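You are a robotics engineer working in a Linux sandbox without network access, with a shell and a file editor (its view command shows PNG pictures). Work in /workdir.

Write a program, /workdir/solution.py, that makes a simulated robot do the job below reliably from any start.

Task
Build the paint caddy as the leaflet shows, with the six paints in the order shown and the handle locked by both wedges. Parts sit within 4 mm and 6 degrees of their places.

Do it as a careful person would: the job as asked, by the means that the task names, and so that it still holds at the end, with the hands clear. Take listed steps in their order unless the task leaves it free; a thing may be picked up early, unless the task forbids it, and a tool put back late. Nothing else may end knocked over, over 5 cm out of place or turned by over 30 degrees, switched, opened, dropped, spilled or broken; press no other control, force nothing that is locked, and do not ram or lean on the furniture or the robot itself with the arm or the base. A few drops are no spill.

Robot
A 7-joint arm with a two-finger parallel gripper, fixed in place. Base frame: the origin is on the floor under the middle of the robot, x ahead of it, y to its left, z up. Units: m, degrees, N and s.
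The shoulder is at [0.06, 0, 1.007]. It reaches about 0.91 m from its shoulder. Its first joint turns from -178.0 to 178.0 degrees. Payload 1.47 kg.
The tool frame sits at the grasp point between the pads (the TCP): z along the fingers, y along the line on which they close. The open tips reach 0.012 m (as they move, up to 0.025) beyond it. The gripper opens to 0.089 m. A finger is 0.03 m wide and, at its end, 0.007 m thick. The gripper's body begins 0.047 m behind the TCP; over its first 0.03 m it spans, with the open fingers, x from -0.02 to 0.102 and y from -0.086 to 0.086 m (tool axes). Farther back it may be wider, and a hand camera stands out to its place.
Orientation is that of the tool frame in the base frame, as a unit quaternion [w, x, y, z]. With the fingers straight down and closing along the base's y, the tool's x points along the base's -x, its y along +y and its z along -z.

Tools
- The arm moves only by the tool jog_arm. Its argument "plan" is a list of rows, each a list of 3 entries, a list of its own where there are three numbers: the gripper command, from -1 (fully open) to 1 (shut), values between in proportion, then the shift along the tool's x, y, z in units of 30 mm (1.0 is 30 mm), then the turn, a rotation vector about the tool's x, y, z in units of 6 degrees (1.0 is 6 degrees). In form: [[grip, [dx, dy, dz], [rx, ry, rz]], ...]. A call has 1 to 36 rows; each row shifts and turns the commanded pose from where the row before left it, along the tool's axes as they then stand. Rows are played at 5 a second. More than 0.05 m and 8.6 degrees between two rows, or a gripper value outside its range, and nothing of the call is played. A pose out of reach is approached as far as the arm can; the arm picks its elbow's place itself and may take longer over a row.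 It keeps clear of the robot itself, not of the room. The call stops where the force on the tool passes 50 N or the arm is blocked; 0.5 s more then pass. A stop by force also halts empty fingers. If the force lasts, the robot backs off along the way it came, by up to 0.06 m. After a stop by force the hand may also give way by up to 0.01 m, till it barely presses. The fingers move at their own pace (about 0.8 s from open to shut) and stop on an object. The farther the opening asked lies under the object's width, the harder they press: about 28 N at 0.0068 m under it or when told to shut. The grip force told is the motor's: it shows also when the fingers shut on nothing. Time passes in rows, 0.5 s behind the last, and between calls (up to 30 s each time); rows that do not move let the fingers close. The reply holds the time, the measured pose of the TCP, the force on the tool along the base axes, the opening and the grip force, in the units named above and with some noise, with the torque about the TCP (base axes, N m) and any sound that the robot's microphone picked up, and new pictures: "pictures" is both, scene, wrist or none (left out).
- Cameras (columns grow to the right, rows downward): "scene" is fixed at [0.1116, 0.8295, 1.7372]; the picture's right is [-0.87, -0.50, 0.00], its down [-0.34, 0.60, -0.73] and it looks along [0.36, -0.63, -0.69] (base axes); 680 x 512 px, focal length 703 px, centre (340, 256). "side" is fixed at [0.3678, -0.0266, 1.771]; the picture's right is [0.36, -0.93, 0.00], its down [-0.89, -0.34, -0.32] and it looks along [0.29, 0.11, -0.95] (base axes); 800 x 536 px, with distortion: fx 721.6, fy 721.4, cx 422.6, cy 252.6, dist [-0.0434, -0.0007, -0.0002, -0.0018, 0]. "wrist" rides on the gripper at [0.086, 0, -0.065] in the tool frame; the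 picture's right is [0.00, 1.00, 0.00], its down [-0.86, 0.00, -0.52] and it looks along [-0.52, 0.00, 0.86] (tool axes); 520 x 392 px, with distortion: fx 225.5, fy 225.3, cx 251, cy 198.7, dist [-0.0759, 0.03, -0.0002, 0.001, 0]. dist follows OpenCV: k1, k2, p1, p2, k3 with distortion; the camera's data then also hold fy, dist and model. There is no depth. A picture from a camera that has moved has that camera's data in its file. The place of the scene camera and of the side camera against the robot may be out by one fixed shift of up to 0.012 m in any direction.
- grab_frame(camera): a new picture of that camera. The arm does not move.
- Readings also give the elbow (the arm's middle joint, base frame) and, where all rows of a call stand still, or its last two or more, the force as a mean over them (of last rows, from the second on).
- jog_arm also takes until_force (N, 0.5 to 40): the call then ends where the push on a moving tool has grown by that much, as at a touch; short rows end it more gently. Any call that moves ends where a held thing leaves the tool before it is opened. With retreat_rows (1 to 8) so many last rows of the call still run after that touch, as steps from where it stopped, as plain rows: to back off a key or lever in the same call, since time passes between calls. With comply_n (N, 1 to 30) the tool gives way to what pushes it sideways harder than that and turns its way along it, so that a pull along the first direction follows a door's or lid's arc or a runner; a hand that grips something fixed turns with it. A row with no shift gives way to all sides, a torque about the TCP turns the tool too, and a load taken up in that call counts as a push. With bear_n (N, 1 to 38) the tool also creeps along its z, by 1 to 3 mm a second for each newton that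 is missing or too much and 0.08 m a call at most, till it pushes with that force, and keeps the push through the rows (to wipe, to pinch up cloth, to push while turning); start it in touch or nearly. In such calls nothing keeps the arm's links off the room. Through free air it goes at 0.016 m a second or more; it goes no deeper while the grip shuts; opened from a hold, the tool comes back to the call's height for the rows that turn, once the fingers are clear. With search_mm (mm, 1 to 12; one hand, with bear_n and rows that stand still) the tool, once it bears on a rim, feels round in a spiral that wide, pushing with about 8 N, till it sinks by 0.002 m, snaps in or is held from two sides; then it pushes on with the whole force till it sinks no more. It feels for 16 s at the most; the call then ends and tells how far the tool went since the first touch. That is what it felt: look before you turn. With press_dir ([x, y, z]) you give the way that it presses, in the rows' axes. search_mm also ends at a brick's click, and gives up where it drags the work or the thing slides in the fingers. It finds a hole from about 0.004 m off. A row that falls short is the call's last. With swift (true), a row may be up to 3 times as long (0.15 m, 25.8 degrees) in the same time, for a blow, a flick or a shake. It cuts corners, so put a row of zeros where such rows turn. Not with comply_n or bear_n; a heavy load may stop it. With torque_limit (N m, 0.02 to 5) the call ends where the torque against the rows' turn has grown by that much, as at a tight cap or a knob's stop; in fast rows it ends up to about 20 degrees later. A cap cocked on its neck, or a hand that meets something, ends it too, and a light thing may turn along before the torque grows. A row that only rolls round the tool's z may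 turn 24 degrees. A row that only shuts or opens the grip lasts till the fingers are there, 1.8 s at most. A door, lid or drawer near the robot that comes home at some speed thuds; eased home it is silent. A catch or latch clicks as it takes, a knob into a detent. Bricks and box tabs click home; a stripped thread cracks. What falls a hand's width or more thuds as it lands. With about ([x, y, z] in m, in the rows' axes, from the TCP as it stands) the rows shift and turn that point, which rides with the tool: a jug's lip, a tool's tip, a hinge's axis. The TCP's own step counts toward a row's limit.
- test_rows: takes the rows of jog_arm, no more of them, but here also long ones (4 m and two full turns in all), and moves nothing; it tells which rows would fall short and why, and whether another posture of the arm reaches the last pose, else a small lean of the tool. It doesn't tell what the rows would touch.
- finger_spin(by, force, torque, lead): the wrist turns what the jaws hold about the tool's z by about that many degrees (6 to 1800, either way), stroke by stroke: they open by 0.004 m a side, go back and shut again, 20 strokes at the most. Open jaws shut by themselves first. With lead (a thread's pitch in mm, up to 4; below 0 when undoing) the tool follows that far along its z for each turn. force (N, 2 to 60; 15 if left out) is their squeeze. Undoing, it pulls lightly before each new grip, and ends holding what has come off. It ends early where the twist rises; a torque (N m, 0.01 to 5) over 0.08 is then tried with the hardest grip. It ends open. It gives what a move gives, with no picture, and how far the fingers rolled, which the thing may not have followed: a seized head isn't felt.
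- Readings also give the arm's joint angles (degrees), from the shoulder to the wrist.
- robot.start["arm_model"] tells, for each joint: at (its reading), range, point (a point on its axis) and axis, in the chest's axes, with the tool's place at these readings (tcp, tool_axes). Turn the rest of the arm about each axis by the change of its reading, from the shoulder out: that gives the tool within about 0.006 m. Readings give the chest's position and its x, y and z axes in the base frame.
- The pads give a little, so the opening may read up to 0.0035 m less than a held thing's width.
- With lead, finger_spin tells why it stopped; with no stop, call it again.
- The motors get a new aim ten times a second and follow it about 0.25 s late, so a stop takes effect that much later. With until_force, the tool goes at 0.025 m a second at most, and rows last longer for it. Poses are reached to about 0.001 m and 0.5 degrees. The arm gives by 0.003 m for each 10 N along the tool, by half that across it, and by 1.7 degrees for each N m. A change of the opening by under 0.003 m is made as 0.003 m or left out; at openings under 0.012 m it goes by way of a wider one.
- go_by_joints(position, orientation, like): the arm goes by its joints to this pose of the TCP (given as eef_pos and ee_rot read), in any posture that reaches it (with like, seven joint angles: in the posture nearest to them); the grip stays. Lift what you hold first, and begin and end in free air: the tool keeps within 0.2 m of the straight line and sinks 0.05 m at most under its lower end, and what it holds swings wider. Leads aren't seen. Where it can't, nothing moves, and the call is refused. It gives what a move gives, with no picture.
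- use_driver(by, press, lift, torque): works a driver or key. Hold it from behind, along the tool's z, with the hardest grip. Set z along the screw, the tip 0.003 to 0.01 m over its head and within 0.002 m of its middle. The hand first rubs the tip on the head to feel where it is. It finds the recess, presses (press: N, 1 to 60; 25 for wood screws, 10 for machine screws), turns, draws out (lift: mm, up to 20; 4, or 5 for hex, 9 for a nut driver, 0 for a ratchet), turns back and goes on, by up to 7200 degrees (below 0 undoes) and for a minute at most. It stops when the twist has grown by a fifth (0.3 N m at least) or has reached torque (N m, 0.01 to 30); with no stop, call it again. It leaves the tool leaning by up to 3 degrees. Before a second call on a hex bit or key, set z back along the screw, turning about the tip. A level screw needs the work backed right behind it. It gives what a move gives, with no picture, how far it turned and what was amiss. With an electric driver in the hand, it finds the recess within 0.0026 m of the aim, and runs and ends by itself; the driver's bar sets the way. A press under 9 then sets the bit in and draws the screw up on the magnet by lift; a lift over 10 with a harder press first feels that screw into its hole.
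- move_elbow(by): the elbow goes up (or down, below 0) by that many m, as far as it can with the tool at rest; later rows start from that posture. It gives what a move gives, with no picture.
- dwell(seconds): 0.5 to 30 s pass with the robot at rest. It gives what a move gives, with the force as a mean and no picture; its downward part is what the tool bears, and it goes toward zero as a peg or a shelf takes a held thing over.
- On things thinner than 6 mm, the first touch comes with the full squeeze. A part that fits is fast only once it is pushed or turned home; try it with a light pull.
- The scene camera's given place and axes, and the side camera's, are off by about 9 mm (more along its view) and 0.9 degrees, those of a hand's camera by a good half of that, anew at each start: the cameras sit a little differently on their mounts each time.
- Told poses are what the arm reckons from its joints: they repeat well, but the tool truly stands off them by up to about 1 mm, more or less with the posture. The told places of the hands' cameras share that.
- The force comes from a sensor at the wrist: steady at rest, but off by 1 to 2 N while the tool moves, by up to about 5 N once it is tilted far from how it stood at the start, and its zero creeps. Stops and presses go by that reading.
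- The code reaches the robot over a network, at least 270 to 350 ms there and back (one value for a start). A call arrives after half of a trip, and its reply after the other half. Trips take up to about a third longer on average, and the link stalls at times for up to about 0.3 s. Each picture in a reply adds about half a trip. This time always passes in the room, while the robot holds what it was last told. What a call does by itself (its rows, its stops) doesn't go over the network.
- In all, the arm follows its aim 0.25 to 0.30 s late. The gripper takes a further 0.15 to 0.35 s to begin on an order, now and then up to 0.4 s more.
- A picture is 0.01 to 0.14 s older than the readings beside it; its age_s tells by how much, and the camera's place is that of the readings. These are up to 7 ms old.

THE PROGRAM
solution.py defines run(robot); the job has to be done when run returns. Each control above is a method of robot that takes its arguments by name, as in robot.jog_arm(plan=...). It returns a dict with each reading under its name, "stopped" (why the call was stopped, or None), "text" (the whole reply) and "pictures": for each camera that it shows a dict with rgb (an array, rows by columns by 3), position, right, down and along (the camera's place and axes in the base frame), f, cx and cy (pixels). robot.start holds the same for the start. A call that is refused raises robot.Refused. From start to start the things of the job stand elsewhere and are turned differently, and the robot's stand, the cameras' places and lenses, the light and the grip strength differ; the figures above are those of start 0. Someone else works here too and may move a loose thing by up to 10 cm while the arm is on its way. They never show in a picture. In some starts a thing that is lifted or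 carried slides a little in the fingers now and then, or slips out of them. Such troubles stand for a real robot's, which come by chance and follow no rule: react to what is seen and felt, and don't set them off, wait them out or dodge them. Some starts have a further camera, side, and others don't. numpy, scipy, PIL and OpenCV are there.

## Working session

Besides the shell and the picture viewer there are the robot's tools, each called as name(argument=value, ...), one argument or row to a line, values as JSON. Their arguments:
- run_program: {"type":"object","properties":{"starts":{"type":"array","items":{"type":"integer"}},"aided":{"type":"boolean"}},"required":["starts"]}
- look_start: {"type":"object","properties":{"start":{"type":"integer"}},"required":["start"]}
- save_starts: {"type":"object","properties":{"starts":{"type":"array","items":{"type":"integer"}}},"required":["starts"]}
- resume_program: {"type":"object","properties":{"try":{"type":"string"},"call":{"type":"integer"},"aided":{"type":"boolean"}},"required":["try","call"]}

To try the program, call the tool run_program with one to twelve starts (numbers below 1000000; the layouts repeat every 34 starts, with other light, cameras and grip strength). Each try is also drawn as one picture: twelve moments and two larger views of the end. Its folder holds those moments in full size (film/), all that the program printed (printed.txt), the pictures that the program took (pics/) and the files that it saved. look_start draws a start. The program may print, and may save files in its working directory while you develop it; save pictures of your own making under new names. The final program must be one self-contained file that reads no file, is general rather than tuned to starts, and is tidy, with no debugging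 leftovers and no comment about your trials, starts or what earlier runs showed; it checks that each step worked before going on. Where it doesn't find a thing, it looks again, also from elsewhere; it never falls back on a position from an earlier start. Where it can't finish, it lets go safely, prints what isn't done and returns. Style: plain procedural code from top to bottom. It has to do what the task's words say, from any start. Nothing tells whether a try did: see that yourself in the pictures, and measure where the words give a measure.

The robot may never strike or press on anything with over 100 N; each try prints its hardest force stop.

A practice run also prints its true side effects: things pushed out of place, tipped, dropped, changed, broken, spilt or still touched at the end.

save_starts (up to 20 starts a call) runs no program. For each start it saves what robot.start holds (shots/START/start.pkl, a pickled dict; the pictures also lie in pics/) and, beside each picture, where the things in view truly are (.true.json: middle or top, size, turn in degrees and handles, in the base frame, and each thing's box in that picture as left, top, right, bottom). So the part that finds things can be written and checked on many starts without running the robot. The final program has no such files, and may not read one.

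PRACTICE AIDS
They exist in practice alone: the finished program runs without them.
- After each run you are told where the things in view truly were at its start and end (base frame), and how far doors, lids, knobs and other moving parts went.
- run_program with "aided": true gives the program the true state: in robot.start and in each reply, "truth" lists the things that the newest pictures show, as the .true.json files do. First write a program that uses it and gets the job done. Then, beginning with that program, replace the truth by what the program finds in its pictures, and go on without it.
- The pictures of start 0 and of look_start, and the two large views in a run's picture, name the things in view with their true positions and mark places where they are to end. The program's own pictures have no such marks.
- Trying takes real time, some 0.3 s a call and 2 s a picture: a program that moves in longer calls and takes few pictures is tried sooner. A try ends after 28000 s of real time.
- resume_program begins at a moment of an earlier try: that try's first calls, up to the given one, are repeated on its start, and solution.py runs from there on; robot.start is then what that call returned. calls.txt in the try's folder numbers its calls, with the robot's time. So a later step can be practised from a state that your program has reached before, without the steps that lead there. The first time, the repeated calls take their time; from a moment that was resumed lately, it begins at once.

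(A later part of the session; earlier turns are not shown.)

```bash
cd /workdir && cat src/b_see.py src/c_move.py
```

```text
# ---------------------------------------------------------------- seeing

PADS = pose(z=15)                       # where the pads bear on a part, in the tool frame
STANDING = (5, 5, 0.4, 1e-3, 1e-3, 3)    # how far off a standing part's pose may be
HELD = (1, 1, 0.02, 0.2, 0.02, 0.3)     # the same for a part in the fingers, in the tool's axes
SLID = (1.5, 1, 3, 0.2, 0.1, 0.3)       # and for one that has slid in them


def camera(view):
    return view.tool @ arm.lens


def pose_in(view, thing):
    """Where the thing is in this view; a held thing rides with the tool."""
    return thing.pose if thing.hold is None else view.tool @ thing.hold


def pivot_of(thing):
    """The frame, within the thing, in which the steps of a fit are taken."""
    return np.eye(4) if thing.hold is None else inv(thing.hold) @ PADS


def pixels(view, local):
    """Projects points that are given in the camera's frame."""
    depth = np.maximum(local[..., 2], 1.0)
    x, y = local[..., 0] / depth, local[..., 1] / depth
    r = np.minimum(x * x + y * y, 4.0)
    k1, k2, p1, p2, k3 = view.dist
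    gain = 1 + r * (k1 + r * (k2 + r * k3))
    bent = np.stack([x * gain + 2 * p1 * x * y + p2 * (r + 2 * x * x),
                     y * gain + 2 * p2 * x * y + p1 * (r + 2 * y * y)], axis=-1)
    return bent * view.focal + view.centre


def sample(view, places):
    """The colours at a two-dimensional array of pixel places."""
    return cv2.remap(view.image, places.astype(np.float32), None, cv2.INTER_LINEAR,
                     borderMode=cv2.BORDER_REPLICATE)


def fingertip(gap):
    """How far the finger tips reach beyond the TCP."""
    return np.interp(gap, [0, 30, 52, 66, 89], [25, 24.2, 22.2, 19.3, 12])


def hand_boxes(gap):
    tip, half = fingertip(gap), gap / 2
    boxes = [[(-17, half - 0.7, tip - 14), (17, half + 10, tip + 1.5)],
             [(-17, half - 0.7, tip - 50), (17, half + 15, tip - 10)],
             [(-17, half, -60), (17, half + 32, tip - 42)], [(-30, -1, -120), (30, 58, -46)]]
    return np.array([np.sort(np.array(box) * [1, s, 1], axis=0) for s in (-1, 1) for box in boxes])


def shaded(eye, points, frame, boxes):
    """Which points the boxes, given in that frame, hide from the eye."""
    points = apply(inv(frame), points)[:, None]
    rays = apply(inv(frame), eye) - points + 1e-9
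    a, b = (boxes[:, 0] + 0.1 - points) / rays, (boxes[:, 1] - 0.1 - points) / rays
    enter, leave = np.minimum(a, b).max(axis=2), np.maximum(a, b).min(axis=2)
    return ((leave > np.maximum(enter, 0)) & (enter < 1)).any(axis=1)


def in_sight(view, points, skip=None, things=THINGS):
    """Which points lie in the picture, hidden neither by the hand nor by a known thing."""
    local = apply(inv(camera(view)), points)
    places = pixels(view, local)
    size = np.array(view.image.shape[1::-1])
    seen = (local[:, 2] > 20) & (places > 5).all(axis=1) & (places < size - 6).all(axis=1)
    eye = camera(view)[:3, 3]
    seen[seen] = ~shaded(eye, points[seen], view.tool, hand_boxes(view.gap))
    for thing in things:
        if thing.pose is not None and thing is not skip:
            seen[seen] = ~shaded(eye, points[seen], pose_in(view, thing), thing.shape.boxes)
    return seen


def bottle_outline(eye):
    """The edges of a bottle that depend on where it is seen from: flanks and near foot."""
    azimuth, distance = np.arctan2(eye[1], eye[0]), np.hypot(eye[0], eye[1])
    if distance < 45:
        return []
    foot = ring(0, 0, 1, 16.5, 32)
    lines = [foot[foot[:, :2] @ eye[:2] > 9 * distance]]
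    for radius, low, high in ((17, 5, 64), (12.75, 82, 97)):
        for sign in (-1, 1):
            angle = azimuth + sign * np.arccos(radius / distance)
            lines.append(upright(radius * np.cos(angle), radius * np.sin(angle), low, high))
    return lines


def visible_edges(view, thing):
    """The thing's edge points that this view should show, in the thing's frame."""
    frame, edges = pose_in(view, thing), thing.shape.edges
    if thing.shape is PAINT:
        edges = np.vstack([edges] + bottle_outline(apply(inv(frame), camera(view)[:3, 3])))
    skip = thing if thing.shape is PAINT else None
    return edges[in_sight(view, apply(frame, edges[:, :3]), skip)]


def match_edges(view, thing, radius):
    """Looks across each edge of the thing for the picture's edge, within so many pixels.

    Gives the misses in pixels, their slopes against a step of the thing and against a step of
    the camera, and the number of points that were tried."""
    edges = visible_edges(view, thing)
    frame = inv(camera(view)) @ pose_in(view, thing)
    local = apply(frame, edges[:, :3])
    place = pixels(view, local)
    along = pixels(view, local + edges[:, 3:] @ frame[:3, :3].T) - place
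    keep = norm(along, axis=1) > 0.15
    if not keep.any():
        return np.zeros(0), np.zeros((0, 6)), np.zeros((0, 6)), 0
    edges, local, place, along = edges[keep], local[keep], place[keep], along[keep]
    along /= norm(along, axis=1)[:, None]
    across = along[:, ::-1] * [-1, 1]
    steps = np.arange(-radius - 1, radius + 1.01, 0.5)
    line = place[:, None] + steps[:, None] * across[:, None]
    profile = sum(sample(view, line + shift * along[:, None]) for shift in (-1, 0, 1)) / 3
    rise = norm(profile[:, 2:] - profile[:, :-2], axis=2)
    left, middle, right = rise[:, :-2], rise[:, 1:-1], rise[:, 2:]
    peaks = ((middle >= left) & (middle > right) & (middle > 7)) * np.sqrt(middle)
    peaks *= np.exp(-(steps[2:-2] / radius) ** 2)
    best = np.arange(len(edges)), peaks.argmax(axis=1)
    bend = np.minimum(left[best] - 2 * middle[best] + right[best], -1e-6)
    miss = steps[2:-2][best[1]] + 0.25 * (left[best] - right[best]) / bend
    slope = np.stack([((pixels(view, local + 0.01 * axis) - place) * across).sum(axis=1) / 0.01
                      for axis in np.eye(3)], axis=1)
    pivot = frame @ pivot_of(thing)
    own = slope @ pivot[:3, :3]
    by_thing = np.c_[own, np.radians(np.cross(apply(inv(pivot), local), own))]
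    by_camera = -np.c_[slope, np.radians(np.cross(local, slope))]
    found = peaks[best] > 0
    return miss[found], by_thing[found], by_camera[found], len(edges)


def fit(things, views, spread=STANDING, radii=(3, 2, 1.5, 1.5), lens_spread=(1e-6,) * 6):
    """Moves the things, and the camera if asked, until their edges lie on those in the views.

    spread: how far each of the six numbers of a pose is expected to be off."""
    stiffness = np.r_[np.tile(spread, len(things)), lens_spread] ** -2.0
    drift = np.zeros(len(stiffness))
    for radius in radii:
        misses, slopes = [], []
        for index, thing in enumerate(things):
            for view in views:
                miss, by_thing, by_camera, _ = match_edges(view, thing, radius)
                slope = np.zeros((len(miss), len(stiffness)))
                slope[:, 6 * index:6 * index + 6], slope[:, -6:] = by_thing, by_camera
                misses.append(miss)
                slopes.append(slope)
        miss, slope = np.concatenate(misses), np.vstack(slopes)
        step = np.zeros(len(stiffness))
        for _ in range(6):
            weight = 1.5 / (1 + ((miss - slope @ step) / (radius / 4)) ** 2)
            step = np.linalg.solve(slope.T @ (weight[:, None] * slope) + np.diag(stiffness),
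                                   slope.T @ (weight * miss) - stiffness * drift)
        drift += step
        for thing, change in zip(things, step.reshape(-1, 6)):
            if thing.hold is None:
                thing.pose = thing.pose @ pose(*change)
            else:
                thing.hold = PADS @ pose(*change) @ inv(PADS) @ thing.hold
        arm.lens = arm.lens @ pose(*step[-6:])


def measure(thing, views, spread=STANDING):
    """Fits a thing that stands level at its known height over the board."""
    x, y, _, _, _, turn = between(board.pose, thing.pose)
    thing.pose = board.pose @ pose(x, y, thing.height, rz=turn)
    fit([thing], views, spread)


def support(thing, views):
    """The share of the thing's visible edge points that the views show."""
    matches = [match_edges(view, thing, 1.5) for view in views]
    hits = sum((np.abs(match[0]) < 0.9).sum() for match in matches)
    return hits / max(sum(match[3] for match in matches), 12)


def colour_of(thing, views):
    """Hue, saturation and brightness of the thing's faces, or None if none is in sight."""
    colours = []
    for view in views:
        points = apply(pose_in(view, thing), thing.shape.face)
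        points = points[in_sight(view, points, thing)]
        if len(points):
            colours.extend(sample(view, pixels(view, apply(inv(camera(view)), points))[None])[0])
    if not colours:
        return None
    hsv = cv2.cvtColor(np.array([colours], np.float32) / 255, cv2.COLOR_RGB2HSV)[0]
    weight = hsv[:, 1] ** 3 * np.where(hsv[:, 2] > 0.97, 0.2, 1.0)
    hue = np.degrees(np.angle(weight @ np.exp(1j * np.radians(hsv[:, 0]))))
    return hue % 360, np.percentile(hsv[:, 1], 70), np.median(hsv[:, 2])


def hue_gap(hue, colour):
    return abs((hue - HUES[colour] + 180) % 360 - 180)


def has_its_colour(thing, views):
    colour = colour_of(thing, views)
    if colour is None:
        return False
    hue, saturation, brightness = colour
    if thing.colour == 'black':
        return brightness < 0.45
    if thing.colour == 'white':
        return saturation < 0.3 and brightness > 0.5
    if thing.shape is PAINT:
        nearest = min(paints, key=lambda paint: hue_gap(hue, paint.colour))
        return saturation > 0.3 and nearest is thing
    return brightness > 0.4 and hue_gap(hue, thing.colour) < 35


def edge_field(view, xs, ys, z):
    """The picture's edges laid on the plane at height z, as twice their angle on the unit circle."""
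    grid = np.stack(np.broadcast_arrays(xs[None, :], ys[:, None], z), axis=-1)
    flat = sample(view, pixels(view, apply(inv(camera(view)), grid)))
    seen = in_sight(view, grid[::3, ::3].reshape(-1, 3), things=())
    seen = seen.reshape(grid[::3, ::3].shape[:2]).repeat(3, 0).repeat(3, 1)[:len(ys), :len(xs)]
    rise = (cv2.Sobel(flat, -1, 1, 0) + 1j * cv2.Sobel(flat, -1, 0, 1)) / 8
    return seen * (rise ** 2).sum(axis=2) / ((np.abs(rise) ** 2).sum(axis=2) + 60)


def candidates(form, views, guess, reach, turns=(0,), cell=1.0, count=1):
    """The poses, shifted from the guess by up to `reach` and turned about the upright, at which
    the shape's level edges fit the views best. Gives pairs of score and pose."""
    edges = np.c_[form.edges[:, :3] @ guess[:3, :3].T, form.edges[:, 3:] @ guess[:3, :3].T]
    edges = edges[np.abs(edges[:, 5]) < 0.3]
    heights = np.round(edges[:, 2])
    margin = int(norm(edges[:, :2], axis=1).max() / cell) + 2
    nx, ny = (np.broadcast_to(reach, 2) / cell).astype(int)
    xs = guess[0, 3] + cell * np.arange(-nx - margin, nx + margin + 1)
    ys = guess[1, 3] + cell * np.arange(-ny - margin, ny + margin + 1)
    fields = {z: sum(edge_field(view, xs, ys, guess[2, 3] + z) for view in views)
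              for z in set(heights)}
    scores = np.zeros((len(turns), 2 * ny + 1, 2 * nx + 1))
    for score, turn in zip(scores, turns):
        spin = np.exp(1j * np.radians(turn))
        for (x, y, _, dx, dy, _), z in zip(edges, heights):
            place = (x + 1j * y) * spin / cell
            i, j = margin + round(place.imag), margin + round(place.real)
            facing = -np.conj((dx + 1j * dy) * spin) ** 2
            score += (fields[z][i:i + 2 * ny + 1, j:j + 2 * nx + 1] * facing).real
    found = []
    for _ in range(count):
        k, i, j = np.unravel_index(scores.argmax(), scores.shape)
        new = pose(rz=turns[k]) @ guess
        new[:3, 3] = guess[:3, 3] + [(j - nx) * cell, (i - ny) * cell, 0]
        found.append((scores[k, i, j] / len(edges) / len(views), new))
        near = int(12 / cell)
        scores[:, max(i - near, 0):i + near + 1, max(j - near, 0):j + near + 1] = -np.inf
    return found


# ---------------------------------------------------------------- moving

FLANGE, WRIST_OFFSET, STRETCH = 246.7, 76.0, 643.0
STILL = [0.0, 0.0, 0.0], [0.0, 0.0, 0.0]


def note(reply):
    """Keeps the readings of a reply."""
    w, x, y, z = reply['ee_rot']
    arm.tool = np.eye(4)
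    arm.tool[:3, :3] = Rotation.from_quat([x, y, z, w]).as_matrix()
    arm.tool[:3, 3] = 1000 * np.array(reply['eef_pos'])
    arm.gap = 1000 * reply['finger_gap']
    return reply


def apart(a, b):
    """How far two poses differ, counting a degree as 2 mm."""
    step = between(a, b)
    return np.hypot(norm(step[:3]), 2 * norm(step[3:]))


def reaches(tool):
    """Whether the wrist joint stays near enough to the shoulder."""
    back = arm.shoulder - apply(tool, [0, 0, -FLANGE])
    axial = back @ tool[:3, 2]
    return np.hypot(axial, norm(back - axial * tool[:3, 2]) - WRIST_OFFSET) <= STRETCH


def within_reach(tool, pivot=None, axis=None):
    """The tool pose, tipped about the pivot toward the shoulder as little as its reach needs."""
    pivot = tool[:3, 3] if pivot is None else pivot
    if axis is None:
        axis = np.cross(pivot - arm.shoulder, [0, 0, 1])
    for angle in np.arange(0, 40, 0.2):
        tipped = pose(*pivot, *(axis / norm(axis) * angle)) @ pose(*-pivot) @ tool
        if reaches(tipped):
            return tipped
    raise Trouble('a place is out of reach')


def stations(start, goal, step):
    """Poses on the straight way to the goal, at most `step` mm and step / 2 degrees apart."""
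    way = between(start, goal)
    count = max(1, norm(way[:3]) / step, norm(way[3:]) / min(step / 2, 8))
    count = int(np.ceil(count))
    return [start @ pose(*(way * k / count)) for k in range(1, count + 1)]


def move(*goals, step=35.0, **options):
    """Moves the tool through the poses, `step` mm a row. Tells whether nothing stopped it."""
    path = [arm.aim]
    for goal in goals:
        path += stations(path[-1], goal, step)
    for first in range(0, len(path) - 1, 36):
        piece = path[first:first + 37]
        rows = [between(a, b) for a, b in zip(piece, piece[1:])]
        plan = [[arm.grip, (row[:3] / 30).tolist(), (row[3:] / 6).tolist()] for row in rows]
        reply = note(arm.robot.jog_arm(plan=plan, **options))
        arm.aim = piece[-1]
        if 'left the tool' in (reply['stopped'] or ''):
            arm.aim = arm.tool
            raise Dropped('it slipped out of the fingers')
        if reply['stopped']:
            passed = [p for a, b in zip(piece, piece[1:]) for p in stations(a, b, step / 8)]
            arm.aim = min(passed, key=lambda p: apart(p, arm.tool))
            if 'commanded pose now lies' not in reply['stopped']:
                arm.aim = arm.tool
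            return False
    return True


def travel(*goals, step=35.0):
    """A move through free air."""
    if not move(*goals, step=step):
        raise Trouble('the arm was stopped on its way')


def swing_to(goal):
    """Goes to a pose high over the work by the joints, into the posture with the elbow up."""
    azimuth = np.degrees(np.arctan2(*(goal[:3, 3] - arm.shoulder)[1::-1]))
    side = np.degrees(np.arctan2(goal[1, 0], goal[0, 0]))
    x, y, z, w = Rotation.from_matrix(goal[:3, :3]).as_quat()
    try:
        reply = note(arm.robot.go_by_joints(position=(goal[:3, 3] / 1000).tolist(),
                                            orientation=[w, x, y, z],
                                            like=[azimuth, 10, 0, 100, 0, 75, azimuth - side]))
    except arm.robot.Refused:
        travel(goal)
        return
    arm.aim = arm.tool if reply['stopped'] else goal
    if reply['stopped']:
        raise Trouble('the arm was stopped on its way')


def set_gap(gap):
    """Opens or shuts the fingers; at 0 they squeeze what is between them."""
    arm.grip = float(np.clip(1 - gap / 44.4, -1, 1))
    note(arm.robot.jog_arm(plan=[[arm.grip, *STILL]]))


def look():
    """Lets the arm settle and takes a picture with the wrist camera."""
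    picture = note(arm.robot.jog_arm(plan=[[arm.grip, *STILL]], pictures='wrist'))['pictures']['wrist']
    told = np.eye(4)
    told[:3, :3] = np.array([picture['right'], picture['down'], picture['along']]).T
    told[:3, 3] = 1000 * np.array(picture['position'])
    # The camera's axes are told more finely than the tool's, so the tool's are taken from them.
    arm.mounts.append(between(arm.tool, told))
    mount = pose(*np.mean(arm.mounts, axis=0))
    arm.tool[:3, :3] = Rotation.from_matrix(told[:3, :3] @ mount[:3, :3].T).as_matrix()
    arm.aim = arm.aim @ pose(*between(arm.aim, arm.tool) / 2)
    if arm.lens is None:
        arm.lens = mount
    return SimpleNamespace(
        image=cv2.GaussianBlur(np.asarray(picture['rgb'], np.float32), (0, 0), 0.6),
        tool=arm.tool.copy(), gap=arm.gap, dist=picture.get('dist', np.zeros(5)),
        focal=np.array([picture['f'], picture.get('fy', picture['f'])]),
        centre=np.array([picture['cx'], picture['cy']]) - 0.5)
```

```bash
cd /workdir && cat src/d_find.py src/e_build.py
```

```text
# ---------------------------------------------------------------- finding the parts

SAFE = 250.0    # a height of the TCP over the board at which the hand clears everything


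def at_height(tool, height):
    """The tool pose, raised or lowered to a height over the board and kept within reach."""
    return within_reach(pose(z=board.pose[2, 3] + height - tool[2, 3]) @ tool)


def rise():
    """Goes straight up to the safe height."""
    if arm.aim[2, 3] < board.pose[2, 3] + SAFE - 1:
        travel(within_reach(pose(z=25) @ arm.aim), step=8)
        travel(at_height(arm.aim, SAFE))


def look_from(x, y, side, lean, height=SAFE):
    """A view from over this place on the board, with the hand leaning toward the camera's side."""
    swing_to(within_reach(board.pose @ hand(x, y, height, side) @ pose(ry=lean)))
    return look()


def is_seen(thing, views):
    return support(thing, views) > 0.55 and has_its_colour(thing, views)


def find(thing, views, reach=8):
    """Looks in the views for a thing within `reach` of where it was. Tells whether it is found."""
    last, wide = thing.pose, np.max(reach) > 20
    turns = (0,) if thing.shape is PAINT else range(-90, 90, 3) if wide else (-2, 0, 2)
    guesses = candidates(thing.shape, views, last, reach, turns, 1.5 if wide else 0.7, 8 if wide else 1)
    for _, guess in guesses:
        if any(other is not thing and other.shape is thing.shape and other.pose is not None
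               and norm(other.pose[:3, 3] - guess[:3, 3]) < 15 for other in STEPS):
            continue
        thing.pose = guess
        measure(thing, views)
        if is_seen(thing, views):
            return True
    thing.pose = last
    return False


def search(thing):
    """Looks for a thing that is not where it was: first round that place, then all over."""
    rise()
    x, y = between(board.pose, thing.pose)[:2]
    views = [look_from(min(x, 0), y + shift, side, 20) for shift, side in ((-40, 90), (40, -90))]
    if find(thing, views, 130):
        return
    for y in (-250, 0, 250):
        views = [look_from(x, y, 0, 25, SAFE + 50) for x in (-150, -50)]
        thing.pose[:2, 3] = apply(board.pose, [0, y, 0])[:2]
        if find(thing, views, 260):
            return
    raise Trouble(f'the {thing.name} is not to be seen')


def find_kit():
    """Finds the work board with its racks from high over the table. Gives the views."""
    travel(within_reach(pose(z=200 + arm.shoulder[2] - arm.aim[2, 3]) @ arm.aim))
    low = SimpleNamespace(edges=KIT.edges[KIT.edges[:, 2] < 65])
    for middle in (50, -250, 350):
        views = []
        for y in (middle - 110, middle + 110):
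            swing_to(within_reach(hand(*arm.shoulder + [390, y, 200]) @ pose(ry=30)))
            views.append(look())
        score, guess = max((candidates(low, views, pose(620, middle, z), (260, 320),
                                       range(-20, 21, 2), 4)[0] for z in range(690, 811, 10)),
                           key=lambda candidate: candidate[0])
        if score > 0.4:
            board.pose = guess
            return views
    raise Trouble('the work board is not to be seen')


def survey():
    """Finds all parts, and with them how the camera truly sits on the hand."""
    views = find_kit()
    lens_spread = (6, 6, 6, 0.6, 0.6, 0.6)
    board.shape = KIT
    for place in ((-40, 0, 0, 35, 300), (30, 0, 0, 0), (-20, 60, 90, 0), (-20, 170, 90, 35),
                  (-20, 220, 90, -20), (-20, -60, -90, 0), (-20, -170, -90, 35),
                  (-20, -220, -90, -20)):
        views.append(look_from(*place))
        fit([board], views, (20, 20, 20, 0.001, 0.001, 3), (10, 7, 5, 3), lens_spread)
    board.shape = BOARD
    for thing in RACKED:
        thing.pose = board.pose @ thing.rack
    fit([board] + RACKED, views, (3, 3, 1, 0.02, 0.02, 1), lens_spread=lens_spread)
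    if not is_seen(base, views):
        raise Trouble('the base is not to be seen in its jig')
    bottles = []
    for _, guess in candidates(PAINT, views, board.pose, (260, 480), cell=1.5, count=8):
        bottle = part('bottle', PAINT, None)
        bottle.pose = guess
        fit([bottle], views)
        if support(bottle, views) > 0.55:
            bottles.append((bottle.pose, colour_of(bottle, views)[0]))
    gaps = np.array([[hue_gap(hue, paint.colour) for _, hue in bottles] for paint in paints])
    for row, column in zip(*linear_sum_assignment(gaps)):
        if gaps[row, column] < 25:
            paints[row].pose = bottles[column][0]
    for thing in STEPS:
        if thing.pose is None:
            thing.pose = board.pose.copy()
            search(thing)
        elif not is_seen(thing, views):
            search(thing)


# ---------------------------------------------------------------- taking and placing

# Sideways steps, in mm, for the tries at an opening.
TRIES = 0.7 * np.array([(0, 0), (0, 0), (1, 0), (-1, 0), (0, 1), (0, -1), (1, 1), (-1, -1),
                        (1, -1), (-1, 1), (2, 0), (-2, 0), (0, 2), (0, -2)])


def take(thing, grasp_for, opening, width, lift=16):
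    """Picks a thing up. grasp_for gives the tool's pose, and the thing's once the fingers shut."""
    for _ in range(5):
        rise()
        grasp, _ = grasp_for(thing)
        swing_to(at_height(grasp, SAFE))
        set_gap(opening)
        travel(within_reach(pose(z=70) @ grasp))
        if not find(thing, [look()]):
            search(thing)
            continue
        grasp, gripped = grasp_for(thing)
        sway = pose(*(thing.pose[:3, :3] - gripped[:3, :3]) @ apply(inv(gripped) @ grasp, PADS[:3, 3]))
        travel(within_reach(pose(z=35) @ sway @ grasp))
        if not move(within_reach(sway @ grasp), step=3, until_force=4):
            continue
        if not find(thing, [look()], 3):
            continue
        travel(grasp)
        off = between(grasp, arm.tool) * [1, 0, 1, 0, 1, 0]
        set_gap(0)
        if abs(arm.gap - width) > 3:
            set_gap(opening)
            continue
        thing.hold = inv(grasp @ pose(*off)) @ gripped
        if lift:
            travel(within_reach(pose(z=lift) @ grasp), step=2)
        return
    raise Trouble(f'the {thing.name} could not be picked up')


def held_at(thing):
    return arm.tool @ thing.hold


def carry(thing, *places, pivot=None, step=25.0, **options):
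    """Moves the held thing through these poses, tipped where the reach needs that."""
    goals = [within_reach(place @ inv(thing.hold), place[:3, 3] if pivot is None else pivot)
             for place in places]
    free = move(*goals, step=step, **options)
    if not free and not options:
        raise Trouble(f'the {thing.name} met something on its way')
    return free


def lifted(place, height):
    """The pose, moved up or down to a height over the board."""
    return pose(z=board.pose[2, 3] + height - place[2, 3]) @ place


def check_hold(thing, view):
    """Measures how the thing sits in the fingers, and whether it has slid down between them."""
    start, best, score = thing.hold, None, -1
    for slide in (0, 3, 6, 9, 12) if thing.shape is not WEDGE else ():
        thing.hold = pose(*-slide * view.tool[2, :3]) @ start
        fit([thing], [view], SLID)
        if support(thing, [view]) > score + 0.05:
            best, score = thing.hold, support(thing, [view])
    if best is not None and abs((best @ inv(start))[2, 3]) > 1.5:
        thing.hold = best
        print('   SLID', between(np.eye(4), best @ inv(start)), score)
        return
    thing.hold = start
    fit([thing], [view], HELD, (5, 3, 2, 1.5))


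def refit(view):
    """Measures the caddy afresh, as it can slide in its jig. The deck, once on, shows that best."""
    before = base.pose
    if deck.done:
        measure(deck, [view])
        base.pose = deck.pose
        measure(base, [view], (0.5, 0.5, 0.3, 1e-3, 1e-3, 0.15))
    else:
        measure(base, [view])
    for thing in STEPS:
        if thing.done and thing is not deck:
            thing.pose = base.pose @ inv(before) @ thing.pose
    if handle.done:
        measure(handle, [view], (0.5, 2, 0.4, 1e-3, 1e-3, 0.2))


def let_go(thing, opening):
    thing.pose, thing.hold = held_at(thing), None
    set_gap(opening)


def lower_into(thing, seat, mouth, lead):
    """Finds the opening whose rim the thing meets `mouth` mm over its seat, and goes `lead` in."""
    for dx, dy in TRIES:
        carry(thing, seat() @ pose(z=mouth + 6), step=10, until_force=8)
        view = look()
        check_hold(thing, view)
        refit(view)
        line = seat() @ pose(dx, dy, mouth)
        carry(thing, line @ pose(z=3), pivot=line[:3, 3], step=2)
        if carry(thing, line @ pose(z=-lead), pivot=line[:3, 3], step=1, until_force=3):
            return line
    raise Trouble(f'the {thing.name} does not go in')


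def press_home(thing, seat, pivot, force=4):
    """Lowers the thing until it bears. Gives how far over its seat it then is."""
    if carry(thing, seat @ pose(z=4), pivot=pivot, step=3, until_force=force + 4):
        carry(thing, seat @ pose(z=-3), pivot=pivot, step=1, until_force=force)
    return between(seat, held_at(thing))[2]


def confirm(thing):
    """Looks whether the thing, just let go, sits in its place."""
    travel(within_reach(pose(z=30) @ arm.aim), step=6)
    travel(within_reach(pose(z=40) @ arm.aim))
    view = look()
    refit(view)
    thing.pose = lifted(thing.pose, thing.seat[2, 3])
    fit([thing], [view], (3, 3, 3, 1, 1, 2))
    off = between(base.pose @ thing.seat, thing.pose)
    thing.done = is_seen(thing, [view]) and norm(off[:3]) < 3.5 and norm(off[3:5]) < 4
    thing.height = thing.seat[2, 3]
    if not thing.done:
        raise Trouble(f'the {thing.name} does not sit in its place')


# ---------------------------------------------------------------- sides and divider

def panel_shift(panel):
    """Where along a panel the hand holds it, so that hand and camera fit between the posts."""
    return -26 if panel.seat[0, 3] == 0 else 0


def panel_grasp(panel):
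    """Upright if the arm reaches that; else leaning along the panel, and then tipping it too."""
    inward = np.sign(panel.pose[1, 3] - arm.shoulder[1])
    ways = ([(0, 0, panel_shift(panel))] + [(lean, 0, -26 * inward) for lean in range(0, 30, 3)]
            + [(30, tip, -26 * inward) for tip in range(13)])
    for lean, tip, shift in ways:
        gripped = panel.pose @ pose(z=5, ry=-tip) @ pose(z=-5)
        grasp = gripped @ pose(0, shift, 38, rx=lean * inward) @ hand(z=18, side=90)
        if reaches(pose(z=20) @ grasp):
            return grasp, gripped
    raise Trouble(f'the {panel.name} is out of reach')


def regrip_panel(panel):
    """Stands the panel on the board between the fingers and takes it again with an upright hand."""
    spot = board.pose @ pose(-35, 255)
    carry(panel, lifted(held_at(panel), 25), spot @ pose(z=25), spot @ pose(z=8))
    carry(panel, spot @ pose(z=-8), step=1, until_force=3)
    let_go(panel, 13)
    panel.pose = lifted(spot, 0)
    grasp = panel.pose @ hand(0, panel_shift(panel), 56, 90)
    travel(grasp, step=6)
    off = between(grasp, arm.tool) * [1, 0, 1, 0, 1, 0]
    set_gap(0)
    panel.hold = inv(grasp @ pose(*off)) @ panel.pose
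    travel(pose(z=10) @ grasp, step=3)


def fit_panel(panel):
    take(panel, panel_grasp, 28, 6)
    check_hold(panel, look())
    if apart(panel.hold, inv(hand(0, panel_shift(panel), 56, 90))) > 4:
        regrip_panel(panel)

    def seat():
        return base.pose @ panel.seat

    # The divider goes down between the posts turned a little, which leaves room at both ends.
    turn = pose(rz=14 if panel_shift(panel) else 0)
    carry(panel, lifted(held_at(panel), 60), lifted(held_at(panel), 190), lifted(seat() @ turn, 190))
    view = look()
    check_hold(panel, view)
    refit(view)
    carry(panel, lifted(seat() @ turn, 185))
    if not carry(panel, lifted(seat() @ turn, 68), step=5, until_force=5):
        raise Trouble(f'the {panel.name} met something between the posts')
    line = lower_into(panel, seat, 51, 8)
    press_home(panel, seat(), (line[:3, 3] + seat()[:3, 3]) / 2)
    let_go(panel, 16)
    confirm(panel)


# ---------------------------------------------------------------- deck

def deck_grasp(thing):
    """The fingers go into two holes, across the corner, where the hand fits between the posts."""
    grasp = thing.pose @ hand(0, 27, 15, 41)
    pivot = apply(grasp, [0, 0, 12])
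    return pose(z=-18) @ within_reach(pose(z=18) @ grasp, pivot + [0, 0, 18], -thing.pose[:3, 1]), thing.pose


def fit_deck():
    take(deck, deck_grasp, 66, 49)
    check_hold(deck, look())

    def seat():
        return base.pose @ deck.seat

    carry(deck, lifted(held_at(deck), 190), lifted(seat(), 190))
    line = lower_into(deck, seat, 114, 14)
    press_home(deck, seat(), line[:3, 3])
    let_go(deck, 64)
    confirm(deck)


# ---------------------------------------------------------------- paints

def paint_side(paint):
    """The camera stands out away from the nearer post."""
    return -90 * np.sign(paint.seat[1, 3])


def paint_grasp(paint):
    paint.pose[:3, :3] = base.pose[:3, :3]
    return paint.pose @ hand(z=107, side=paint_side(paint)), paint.pose


def fit_paint(paint):
    take(paint, paint_grasp, 48, 25.5)
    check_hold(paint, look())

    def seat():
        return lifted(deck.pose @ pose(*paint.seat[:2, 3]), 9)

    front = base.pose @ pose(-100, -110, 120)
    carry(paint, lifted(held_at(paint), 120), front, base.pose @ pose(-70, paint.seat[1, 3], 120),
          lifted(seat(), 120))
    line = lower_into(paint, seat, 57, 9)
    press_home(paint, seat(), line[:3, 3])
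    let_go(paint, 35)
    confirm(paint)


# ---------------------------------------------------------------- handle

def way_in():
    """The base's frame, turned so that the handle comes in along y from the side nearer the robot."""
    return base.pose @ pose(rz=0 if board.pose[1, 3] > arm.shoulder[1] else 180)


def in_window(along, pitch=0.0, yaw=0.0):
    """The handle's pose with its axis through the first window and its middle so far beyond it."""
    return way_in() @ pose(0, -90.5, 157, rx=pitch, rz=-yaw) @ pose(0, along, -6)


def face_the_way(thing):
    """The handle is the same from both ends; its frame is made to point the way that it goes in."""
    if thing.pose[:3, 1] @ way_in()[:3, 1] < 0:
        thing.pose = thing.pose @ pose(rz=180)


def outer_grasp(thing):
    """Behind the middle, so that the handle can go in until it balances on the first sill."""
    face_the_way(thing)
    for lean in range(30):
        hold = pose(0, -25 - lean / 3, 6, rx=-lean) @ hand(z=14, side=-90)
        if reaches(pose(z=5) @ in_window(-126) @ hold):
            return thing.pose @ hold, thing.pose
    raise Trouble('the window is out of reach')


def inner_grasp(thing):
    """Just inside the first post."""
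    face_the_way(thing)
    along = between(thing.pose, in_window(0))[1] + 25
    return thing.pose @ hand(0, along, 20, -90), thing.pose


def slide_handle(place_for, alongs):
    """Pushes the handle along through the windows and gives way to their sides."""
    zero = np.array(note(arm.robot.jog_arm(plan=[[arm.grip, *STILL]]))['ft_force'])
    for along in alongs:
        for _ in range(4):
            free = carry(handle, place_for(along), step=2, until_force=3)
            force = np.array(note(arm.robot.jog_arm(plan=[[arm.grip, *STILL]]))['ft_force']) - zero
            if free:
                break
        else:
            raise Trouble('the handle jams in the windows')


def fit_handle():
    take(handle, outer_grasp, 36, 18)
    check_hold(handle, look())
    carry(handle, lifted(held_at(handle), 200), lifted(in_window(-60), 200))
    view = look()
    check_hold(handle, view)
    refit(view)
    carry(handle, lifted(in_window(-135), 200), in_window(-135))
    for dx, dz in TRIES[:, ::-1] * 1.2:
        carry(handle, in_window(-125), step=4)
        view = look()
        check_hold(handle, view)
        refit(view)
        shift = pose(dx, 0, dz)
        carry(handle, in_window(-122) @ shift, step=2)
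        if carry(handle, in_window(-113) @ shift, step=1, until_force=3):
            break
    else:
        raise Trouble('the handle does not go into the first window')
    slide_handle(lambda along: in_window(along) @ pose(dx / 2, 0, dz / 2), range(-100, 1, 25))
    check_hold(handle, look())
    carry(handle, in_window(0) @ pose(z=-0.8), step=1)
    let_go(handle, 36)
    handle.height = 150
    take(handle, inner_grasp, 36, 18, 1)
    for dx, dz in TRIES[:, ::-1] * 1.2:
        carry(handle, in_window(55), step=3, until_force=4)
        view = look()
        check_hold(handle, view)
        refit(view)
        pitch, yaw = np.degrees(np.array([dz, dx]) / 176)
        carry(handle, in_window(59, pitch, yaw), step=2)
        if carry(handle, in_window(68, pitch, yaw), step=1, until_force=3):
            break
    else:
        raise Trouble('the handle does not go into the second window')
    slide_handle(lambda along: in_window(along, pitch, yaw), [88])
    view = look()
    check_hold(handle, view)
    refit(view)
    carry(handle, in_window(90.5) @ pose(z=-0.5), step=1)
    let_go(handle, 30)
    if handle.pose[:3, 1] @ base.pose[:3, 1] < 0:
        handle.pose = handle.pose @ pose(rz=180)
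    confirm(handle)


# ---------------------------------------------------------------- wedges

def wedge_grasp(wedge):
    """By the faces of its head, leaning as far as the reach over its slot needs."""
    for lean in range(0, 20):
        hold = pose(z=43, ry=-lean) @ hand(z=24.5)
        if reaches(base.pose @ wedge.seat @ pose(z=48) @ hold):
            return wedge.pose @ hold, wedge.pose
    raise Trouble(f'the slot of the {wedge.name} is out of reach')


def fit_wedge(wedge):
    take(wedge, wedge_grasp, 26, 6)
    carry(wedge, lifted(held_at(wedge), 40), step=4)
    check_hold(wedge, look())

    def seat():
        x = between(base.pose, handle.pose @ pose(y=wedge.seat[1, 3]))[0]
        return base.pose @ pose(x, between(base.pose, handle.pose)[1]) @ wedge.seat

    carry(wedge, lifted(held_at(wedge), 190), lifted(seat(), 190))
    line = lower_into(wedge, seat, 36, 19)
    press_home(wedge, seat(), line[:3, 3], 8)
    let_go(wedge, 16)
    confirm(wedge)


# ---------------------------------------------------------------- the job

def build(thing):
    if thing.shape is PANEL:
        fit_panel(thing)
    elif thing.shape is DECK:
        fit_deck()
    elif thing.shape is PAINT:
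        fit_paint(thing)
    elif thing.shape is HANDLE:
        fit_handle()
    else:
        fit_wedge(thing)


def begin(robot):
    arm.robot = robot
    arm.shoulder = 1000 * np.add(robot.start['chest position'], robot.start['arm_model']['point'][1])
    note(robot.start)
    arm.aim = arm.tool


def run(robot):
    begin(robot)
    try:
        survey()
        for thing in STEPS:
            build(thing)
        rise()
    except Trouble as trouble:
        print('Stopped:', trouble)
```

```bash
cd /workdir && cat dev.py mk.py ed.py dv.py dv2.py st.py
```

```text
# ======== development wrapper
import pickle, time, traceback
np.set_printoptions(precision=2, suppress=True, linewidth=170)
LOG = []; DV = dict(calls=0, last=None, truth={})
def _rel(T):
    o = base.pose if base.pose is not None else np.eye(4)
    return between(o, T)
class Spy:
    def __init__(s, r): s.r = r; s.start = r.start; s.Refused = r.Refused
    def __getattr__(s, n):
        f = getattr(s.r, n)
        def g(**k):
            DV['calls'] += 1
            r = f(**k); DV['last'] = r
            if 'sound' in r['text'].lower() or 'thud' in r['text']: _say('  SOUND', r['text'][-200:])
            if r.get('stopped') and 'as was asked' not in r['stopped']: _say('  STOPPED', r['stopped'])
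            return r
        return g
def _mid(t):
    return apply(held_at(t), [0, 0, {id(PANEL): 25.3, id(DECK): 3, id(PAINT): 50, id(HANDLE): 6, id(WEDGE): 27}[id(t.shape)]])
def _snap():
    return dict(lens=arm.lens, mounts=list(arm.mounts), aim=arm.aim, grip=arm.grip, things={t.name: {k: v for k, v in vars(t).items() if k not in ('shape',)} for t in THINGS})
def _say(*a):
    print('#%d t%.0f' % (DV['calls'], DV['last']['time'] if DV['last'] else 0), *a)
_look, _move, _fit, _build, _set_gap, _run = look, move, fit, build, set_gap, run
def look():
    v = _look(); v.call = DV['calls']
    LOG.append(dict(call=v.call, tool=v.tool, gap=v.gap, dist=v.dist, focal=v.focal, centre=v.centre, before=pickle.dumps(_snap())))
    if len(LOG) > 1: LOG[-2].setdefault('after', LOG[-1]['before'])
    truth = DV['last'].get('truth', [])
    for t in truth:
        if 'base' in t['name']: DV['b'] = 1000 * np.array(t['centre'])
    held = [t for t in THINGS if t.hold is not None]
    for t in truth:
        c = 1000 * np.array(t['centre']); old = DV['truth'].setdefault(t['name'], [])
        new = not any(norm(c - o) < 2.5 and abs(t['tilt'] - k) < 2 for o, k in old)
        if held and norm(c - _mid(held[0])) < 20 and held[0].name.split()[-1] in t['name']:
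            _say('   HELD truth-est', v.tool[:3, :3].T @ (c - _mid(held[0])), 'yaw', t['yaw'], 'tilt', t['tilt'], 'est', _rel(held_at(held[0]))[3:])
        elif new and len(LOG) > 10 and 'b' in DV: _say('   truth', t['name'], c - DV['b'] + [0, 0, 87], t['yaw'], t['tilt'])
        if new: old.append((c, t['tilt']))
    return v
def move(*g, **k):
    if LOG: LOG[-1].setdefault('after', pickle.dumps(_snap()))
    ok = _move(*g, **k); r = DV['last']
    if 'until_force' in k or not ok:
        held = [t for t in THINGS if t.hold is not None]
        _say('  move', 'ok  ' if ok else 'STOP', _rel(held_at(held[0]) if held else arm.tool @ pose(rx=180)), 'err', between(arm.aim, arm.tool), 'F', r['ft_force'], r['wrist_torque'], '' if ok or 'as was asked' in r['stopped'] else r['stopped'], r.get('sound', ''))
    return ok
def fit(things, views, *a, **k):
    old = [(t.pose, t.hold) for t in things]
    _fit(things, views, *a, **k)
    if len(views) <= 3 and (not a or a[0] is not SLID):
        for t, (p, h) in zip(things, old):
            d = between(p, t.pose) if h is None else between(np.eye(4), inv(PADS) @ t.hold @ inv(h) @ PADS)
            _say('  fit', t.name, 'HELD' if h is not None else '', d, 'sup %.2f' % support(t, views), _rel(t.pose) if h is None and t is not base else '')
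def set_gap(g):
    _set_gap(g)
    if g == 0: _say('  shut', arm.gap, DV['last']['grip_force'], DV['last']['ft_force'])
def build(t):
    _say('=====', t.name); pickle.dump(_snap(), open('state_%d.pkl' % DV['calls'], 'wb'))
    try: _build(t)
    except Trouble as e:
        _say('FAILED', t.name, type(e).__name__, e, 'at', _rel(arm.tool @ pose(rx=180)), DV['last']['text'][-400:] if isinstance(e, Dropped) else '')
        if not isinstance(e, Dropped): raise
        t.hold = None; t.pose = None
        pickle.dump(_snap(), open('state_%d.pkl' % DV['calls'], 'wb'))
        set_gap(60); rise(); x, y = between(board.pose, arm.tool)[:2]
        DV['truth'] = {}; look_from(min(x, 0), y, 0, 20)
        if t is deck or t is handle: raise
def run(robot):
    robot = Spy(robot)
    try:
        if RESUME is None: _run(robot)
        else:
            begin(robot); DV['calls'] = RESUME[0]; s = pickle.loads(RESUME[1])
            arm.lens, arm.mounts, arm.aim, arm.grip = s['lens'], s['mounts'], s['aim'], s['grip']
            for t in THINGS: vars(t).update({k: v for k, v in s['things'][t.name].items() if k not in ('seat', 'rack')})
            LOG.extend([{}] * 10)
            for t in STEPS:
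                if t.done: t.height = t.seat[2, 3]
            for t in [t for t in STEPS if not t.done][:RESUME[2]]: build(t)
            rise()
    except Exception: traceback.print_exc(file=__import__('sys').stdout)
    _say('end', [t.name for t in STEPS if not t.done]); print(' \n' * 30); print('left:', [t.name for t in STEPS if not t.done]); pickle.dump([l for l in LOG if 'call' in l], open('log.pkl', 'wb'))
import sys,glob
src=''.join(open(f).read() for f in sorted(glob.glob('src/*.py')))
if len(sys.argv)>1 and sys.argv[1]=='final': open('solution.py','w').write(src); sys.exit()
res='None'
if len(sys.argv)>2: res=repr((int(sys.argv[2]),open(f'runs/{sys.argv[1]}/state_{sys.argv[2]}.pkl','rb').read(),int(sys.argv[3]) if len(sys.argv)>3 else 99))
open('solution.py','w').write(src+open('dev.py').read()+'RESUME='+res+'\n')
def sub(f,a,b,n=1):
    f='src/'+f if not f.startswith('dev') else f
    s=open(f).read()
    assert s.count(a)>=1,(f,a)
    assert n==0 or s.count(a)==n,(f,a,s.count(a))
    open(f,'w').write(s.replace(a,b))
def block(f,start,end,new):
    f='src/'+f if not f.startswith('dev') else f
    s=open(f).read(); i=s.index(start); j=s.index(end,i) if end else len(s)
    open(f,'w').write(s[:i]+new+s[j:])
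import pickle,sys,glob
exec(open('src/a_geom.py').read()+open('src/b_see.py').read())
np.set_printoptions(precision=2,suppress=True,linewidth=170)
def restore(b):
    s=pickle.loads(b); arm.lens=s['lens']
    for t in THINGS: vars(t).update({k:v for k,v in s['things'][t.name].items() if k not in('seat','rack')})
class Run:
    def __init__(s,r):
        s.r='runs/'+r; s.log=pickle.load(open(s.r+'/log.pkl','rb')); s.f=sorted(glob.glob(s.r+'/pics/*wrist.png'))
        s.f=s.f[-len(s.log):]; s.calls=[l['call'] for l in s.log]
    def view(s,c,when='after'):
        i=s.calls.index(c); l=s.log[i]; rgb=cv2.imread(s.f[i])[:,:,::-1]
        v=SimpleNamespace(rgb=rgb,image=cv2.GaussianBlur(rgb.astype(np.float32),(0,0),0.6),name=s.r[5:]+' #%d'%c,**{k:l[k] for k in('tool','gap','dist','focal','centre')})
        if when: restore(l.get(when,l['before']))
        return v
def draw(v,things=None,s=2,boxes=False):
    im=cv2.resize(np.ascontiguousarray(v.rgb),None,fx=s,fy=s,interpolation=cv2.INTER_CUBIC)
    for t in THINGS if things is None else things:
        if t.pose is None: continue
        e=visible_edges(v,t)
        for u in pixels(v,apply(inv(camera(v))@pose_in(v,t),e[:,:3])): cv2.circle(im,tuple(np.round(((u+.5)*s-.5)*16).astype(int)),14,(0,0,255) if t.hold is None else (0,255,0),-1,cv2.LINE_AA,4)
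    if boxes:
        for b in hand_boxes(v.gap):
            c=np.array([[b[i,0],b[j,1],b[k,2]] for i in(0,1) for j in(0,1) for k in(0,1)])
            l=apply(inv(arm.lens),c)
            if l[:,2].min()<5: continue
            u=(pixels(v,l)*s).astype(np.int32); cv2.polylines(im,[cv2.convexHull(u)],True,(255,0,0))
    cv2.putText(im,v.name,(4,14),0,0.5,(255,0,0))
    return im
def tile(ims,cols,out='pics/a.png'):
    h=max(i.shape[0] for i in ims);w=max(i.shape[1] for i in ims)
    W=np.zeros((h*((len(ims)+cols-1)//cols),w*cols,3),np.uint8)
    for i,m in enumerate(ims): W[h*(i//cols):h*(i//cols)+m.shape[0],w*(i%cols):w*(i%cols)+m.shape[1]]=m
    cv2.imwrite(out,W[:,:,::-1])
if __name__=='__main__' and sys.argv[0]=='dv.py':
    R=Run(sys.argv[1]); s=float(sys.argv[2]); cs=[int(c) for c in sys.argv[4:]]
    tile([draw(R.view(c),s=s) for c in cs],int(sys.argv[3]))
import sys
from dv import *
s=float(sys.argv[1]); ims=[]
for a in sys.argv[3:]:
    r,c=a.split(':'); R=Run(r); c=min(R.calls,key=lambda k:abs(k-int(c.rstrip('n'))))
    ims.append(draw(R.view(c),things=[] if a.endswith('n') else None,s=s))
tile(ims,int(sys.argv[2]))
import sys,re,glob
for r in sorted(glob.glob('runs/'+sys.argv[1]+'*')):
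    print('==',r); cur='';prev=0;stops=0;out=[]
    for l in open(r+'/printed.txt'):
        l=re.sub(r' +',' ',l.strip())
        if '=====' in l:
            if stops>2: out.append(f'{cur} stops {stops}')
            cur=l.split('===== ')[1];prev=0;stops=0
        elif 'HELD truth' in l:
            d=[float(x) for x in l[l.index('[')+1:l.index(']')].split()]
            if max(map(abs,d))>2.4: out.append(f'{cur} {l[:70]}')
        elif 'move STOP' in l: stops+=1
        elif any(k in l for k in('SLID','FAILED','SOUND','STOPPED','Stopped','Error','left:','NOTE')): out.append(cur+': '+l[:200])
    print('\n'.join('   '+o for o in out))
```

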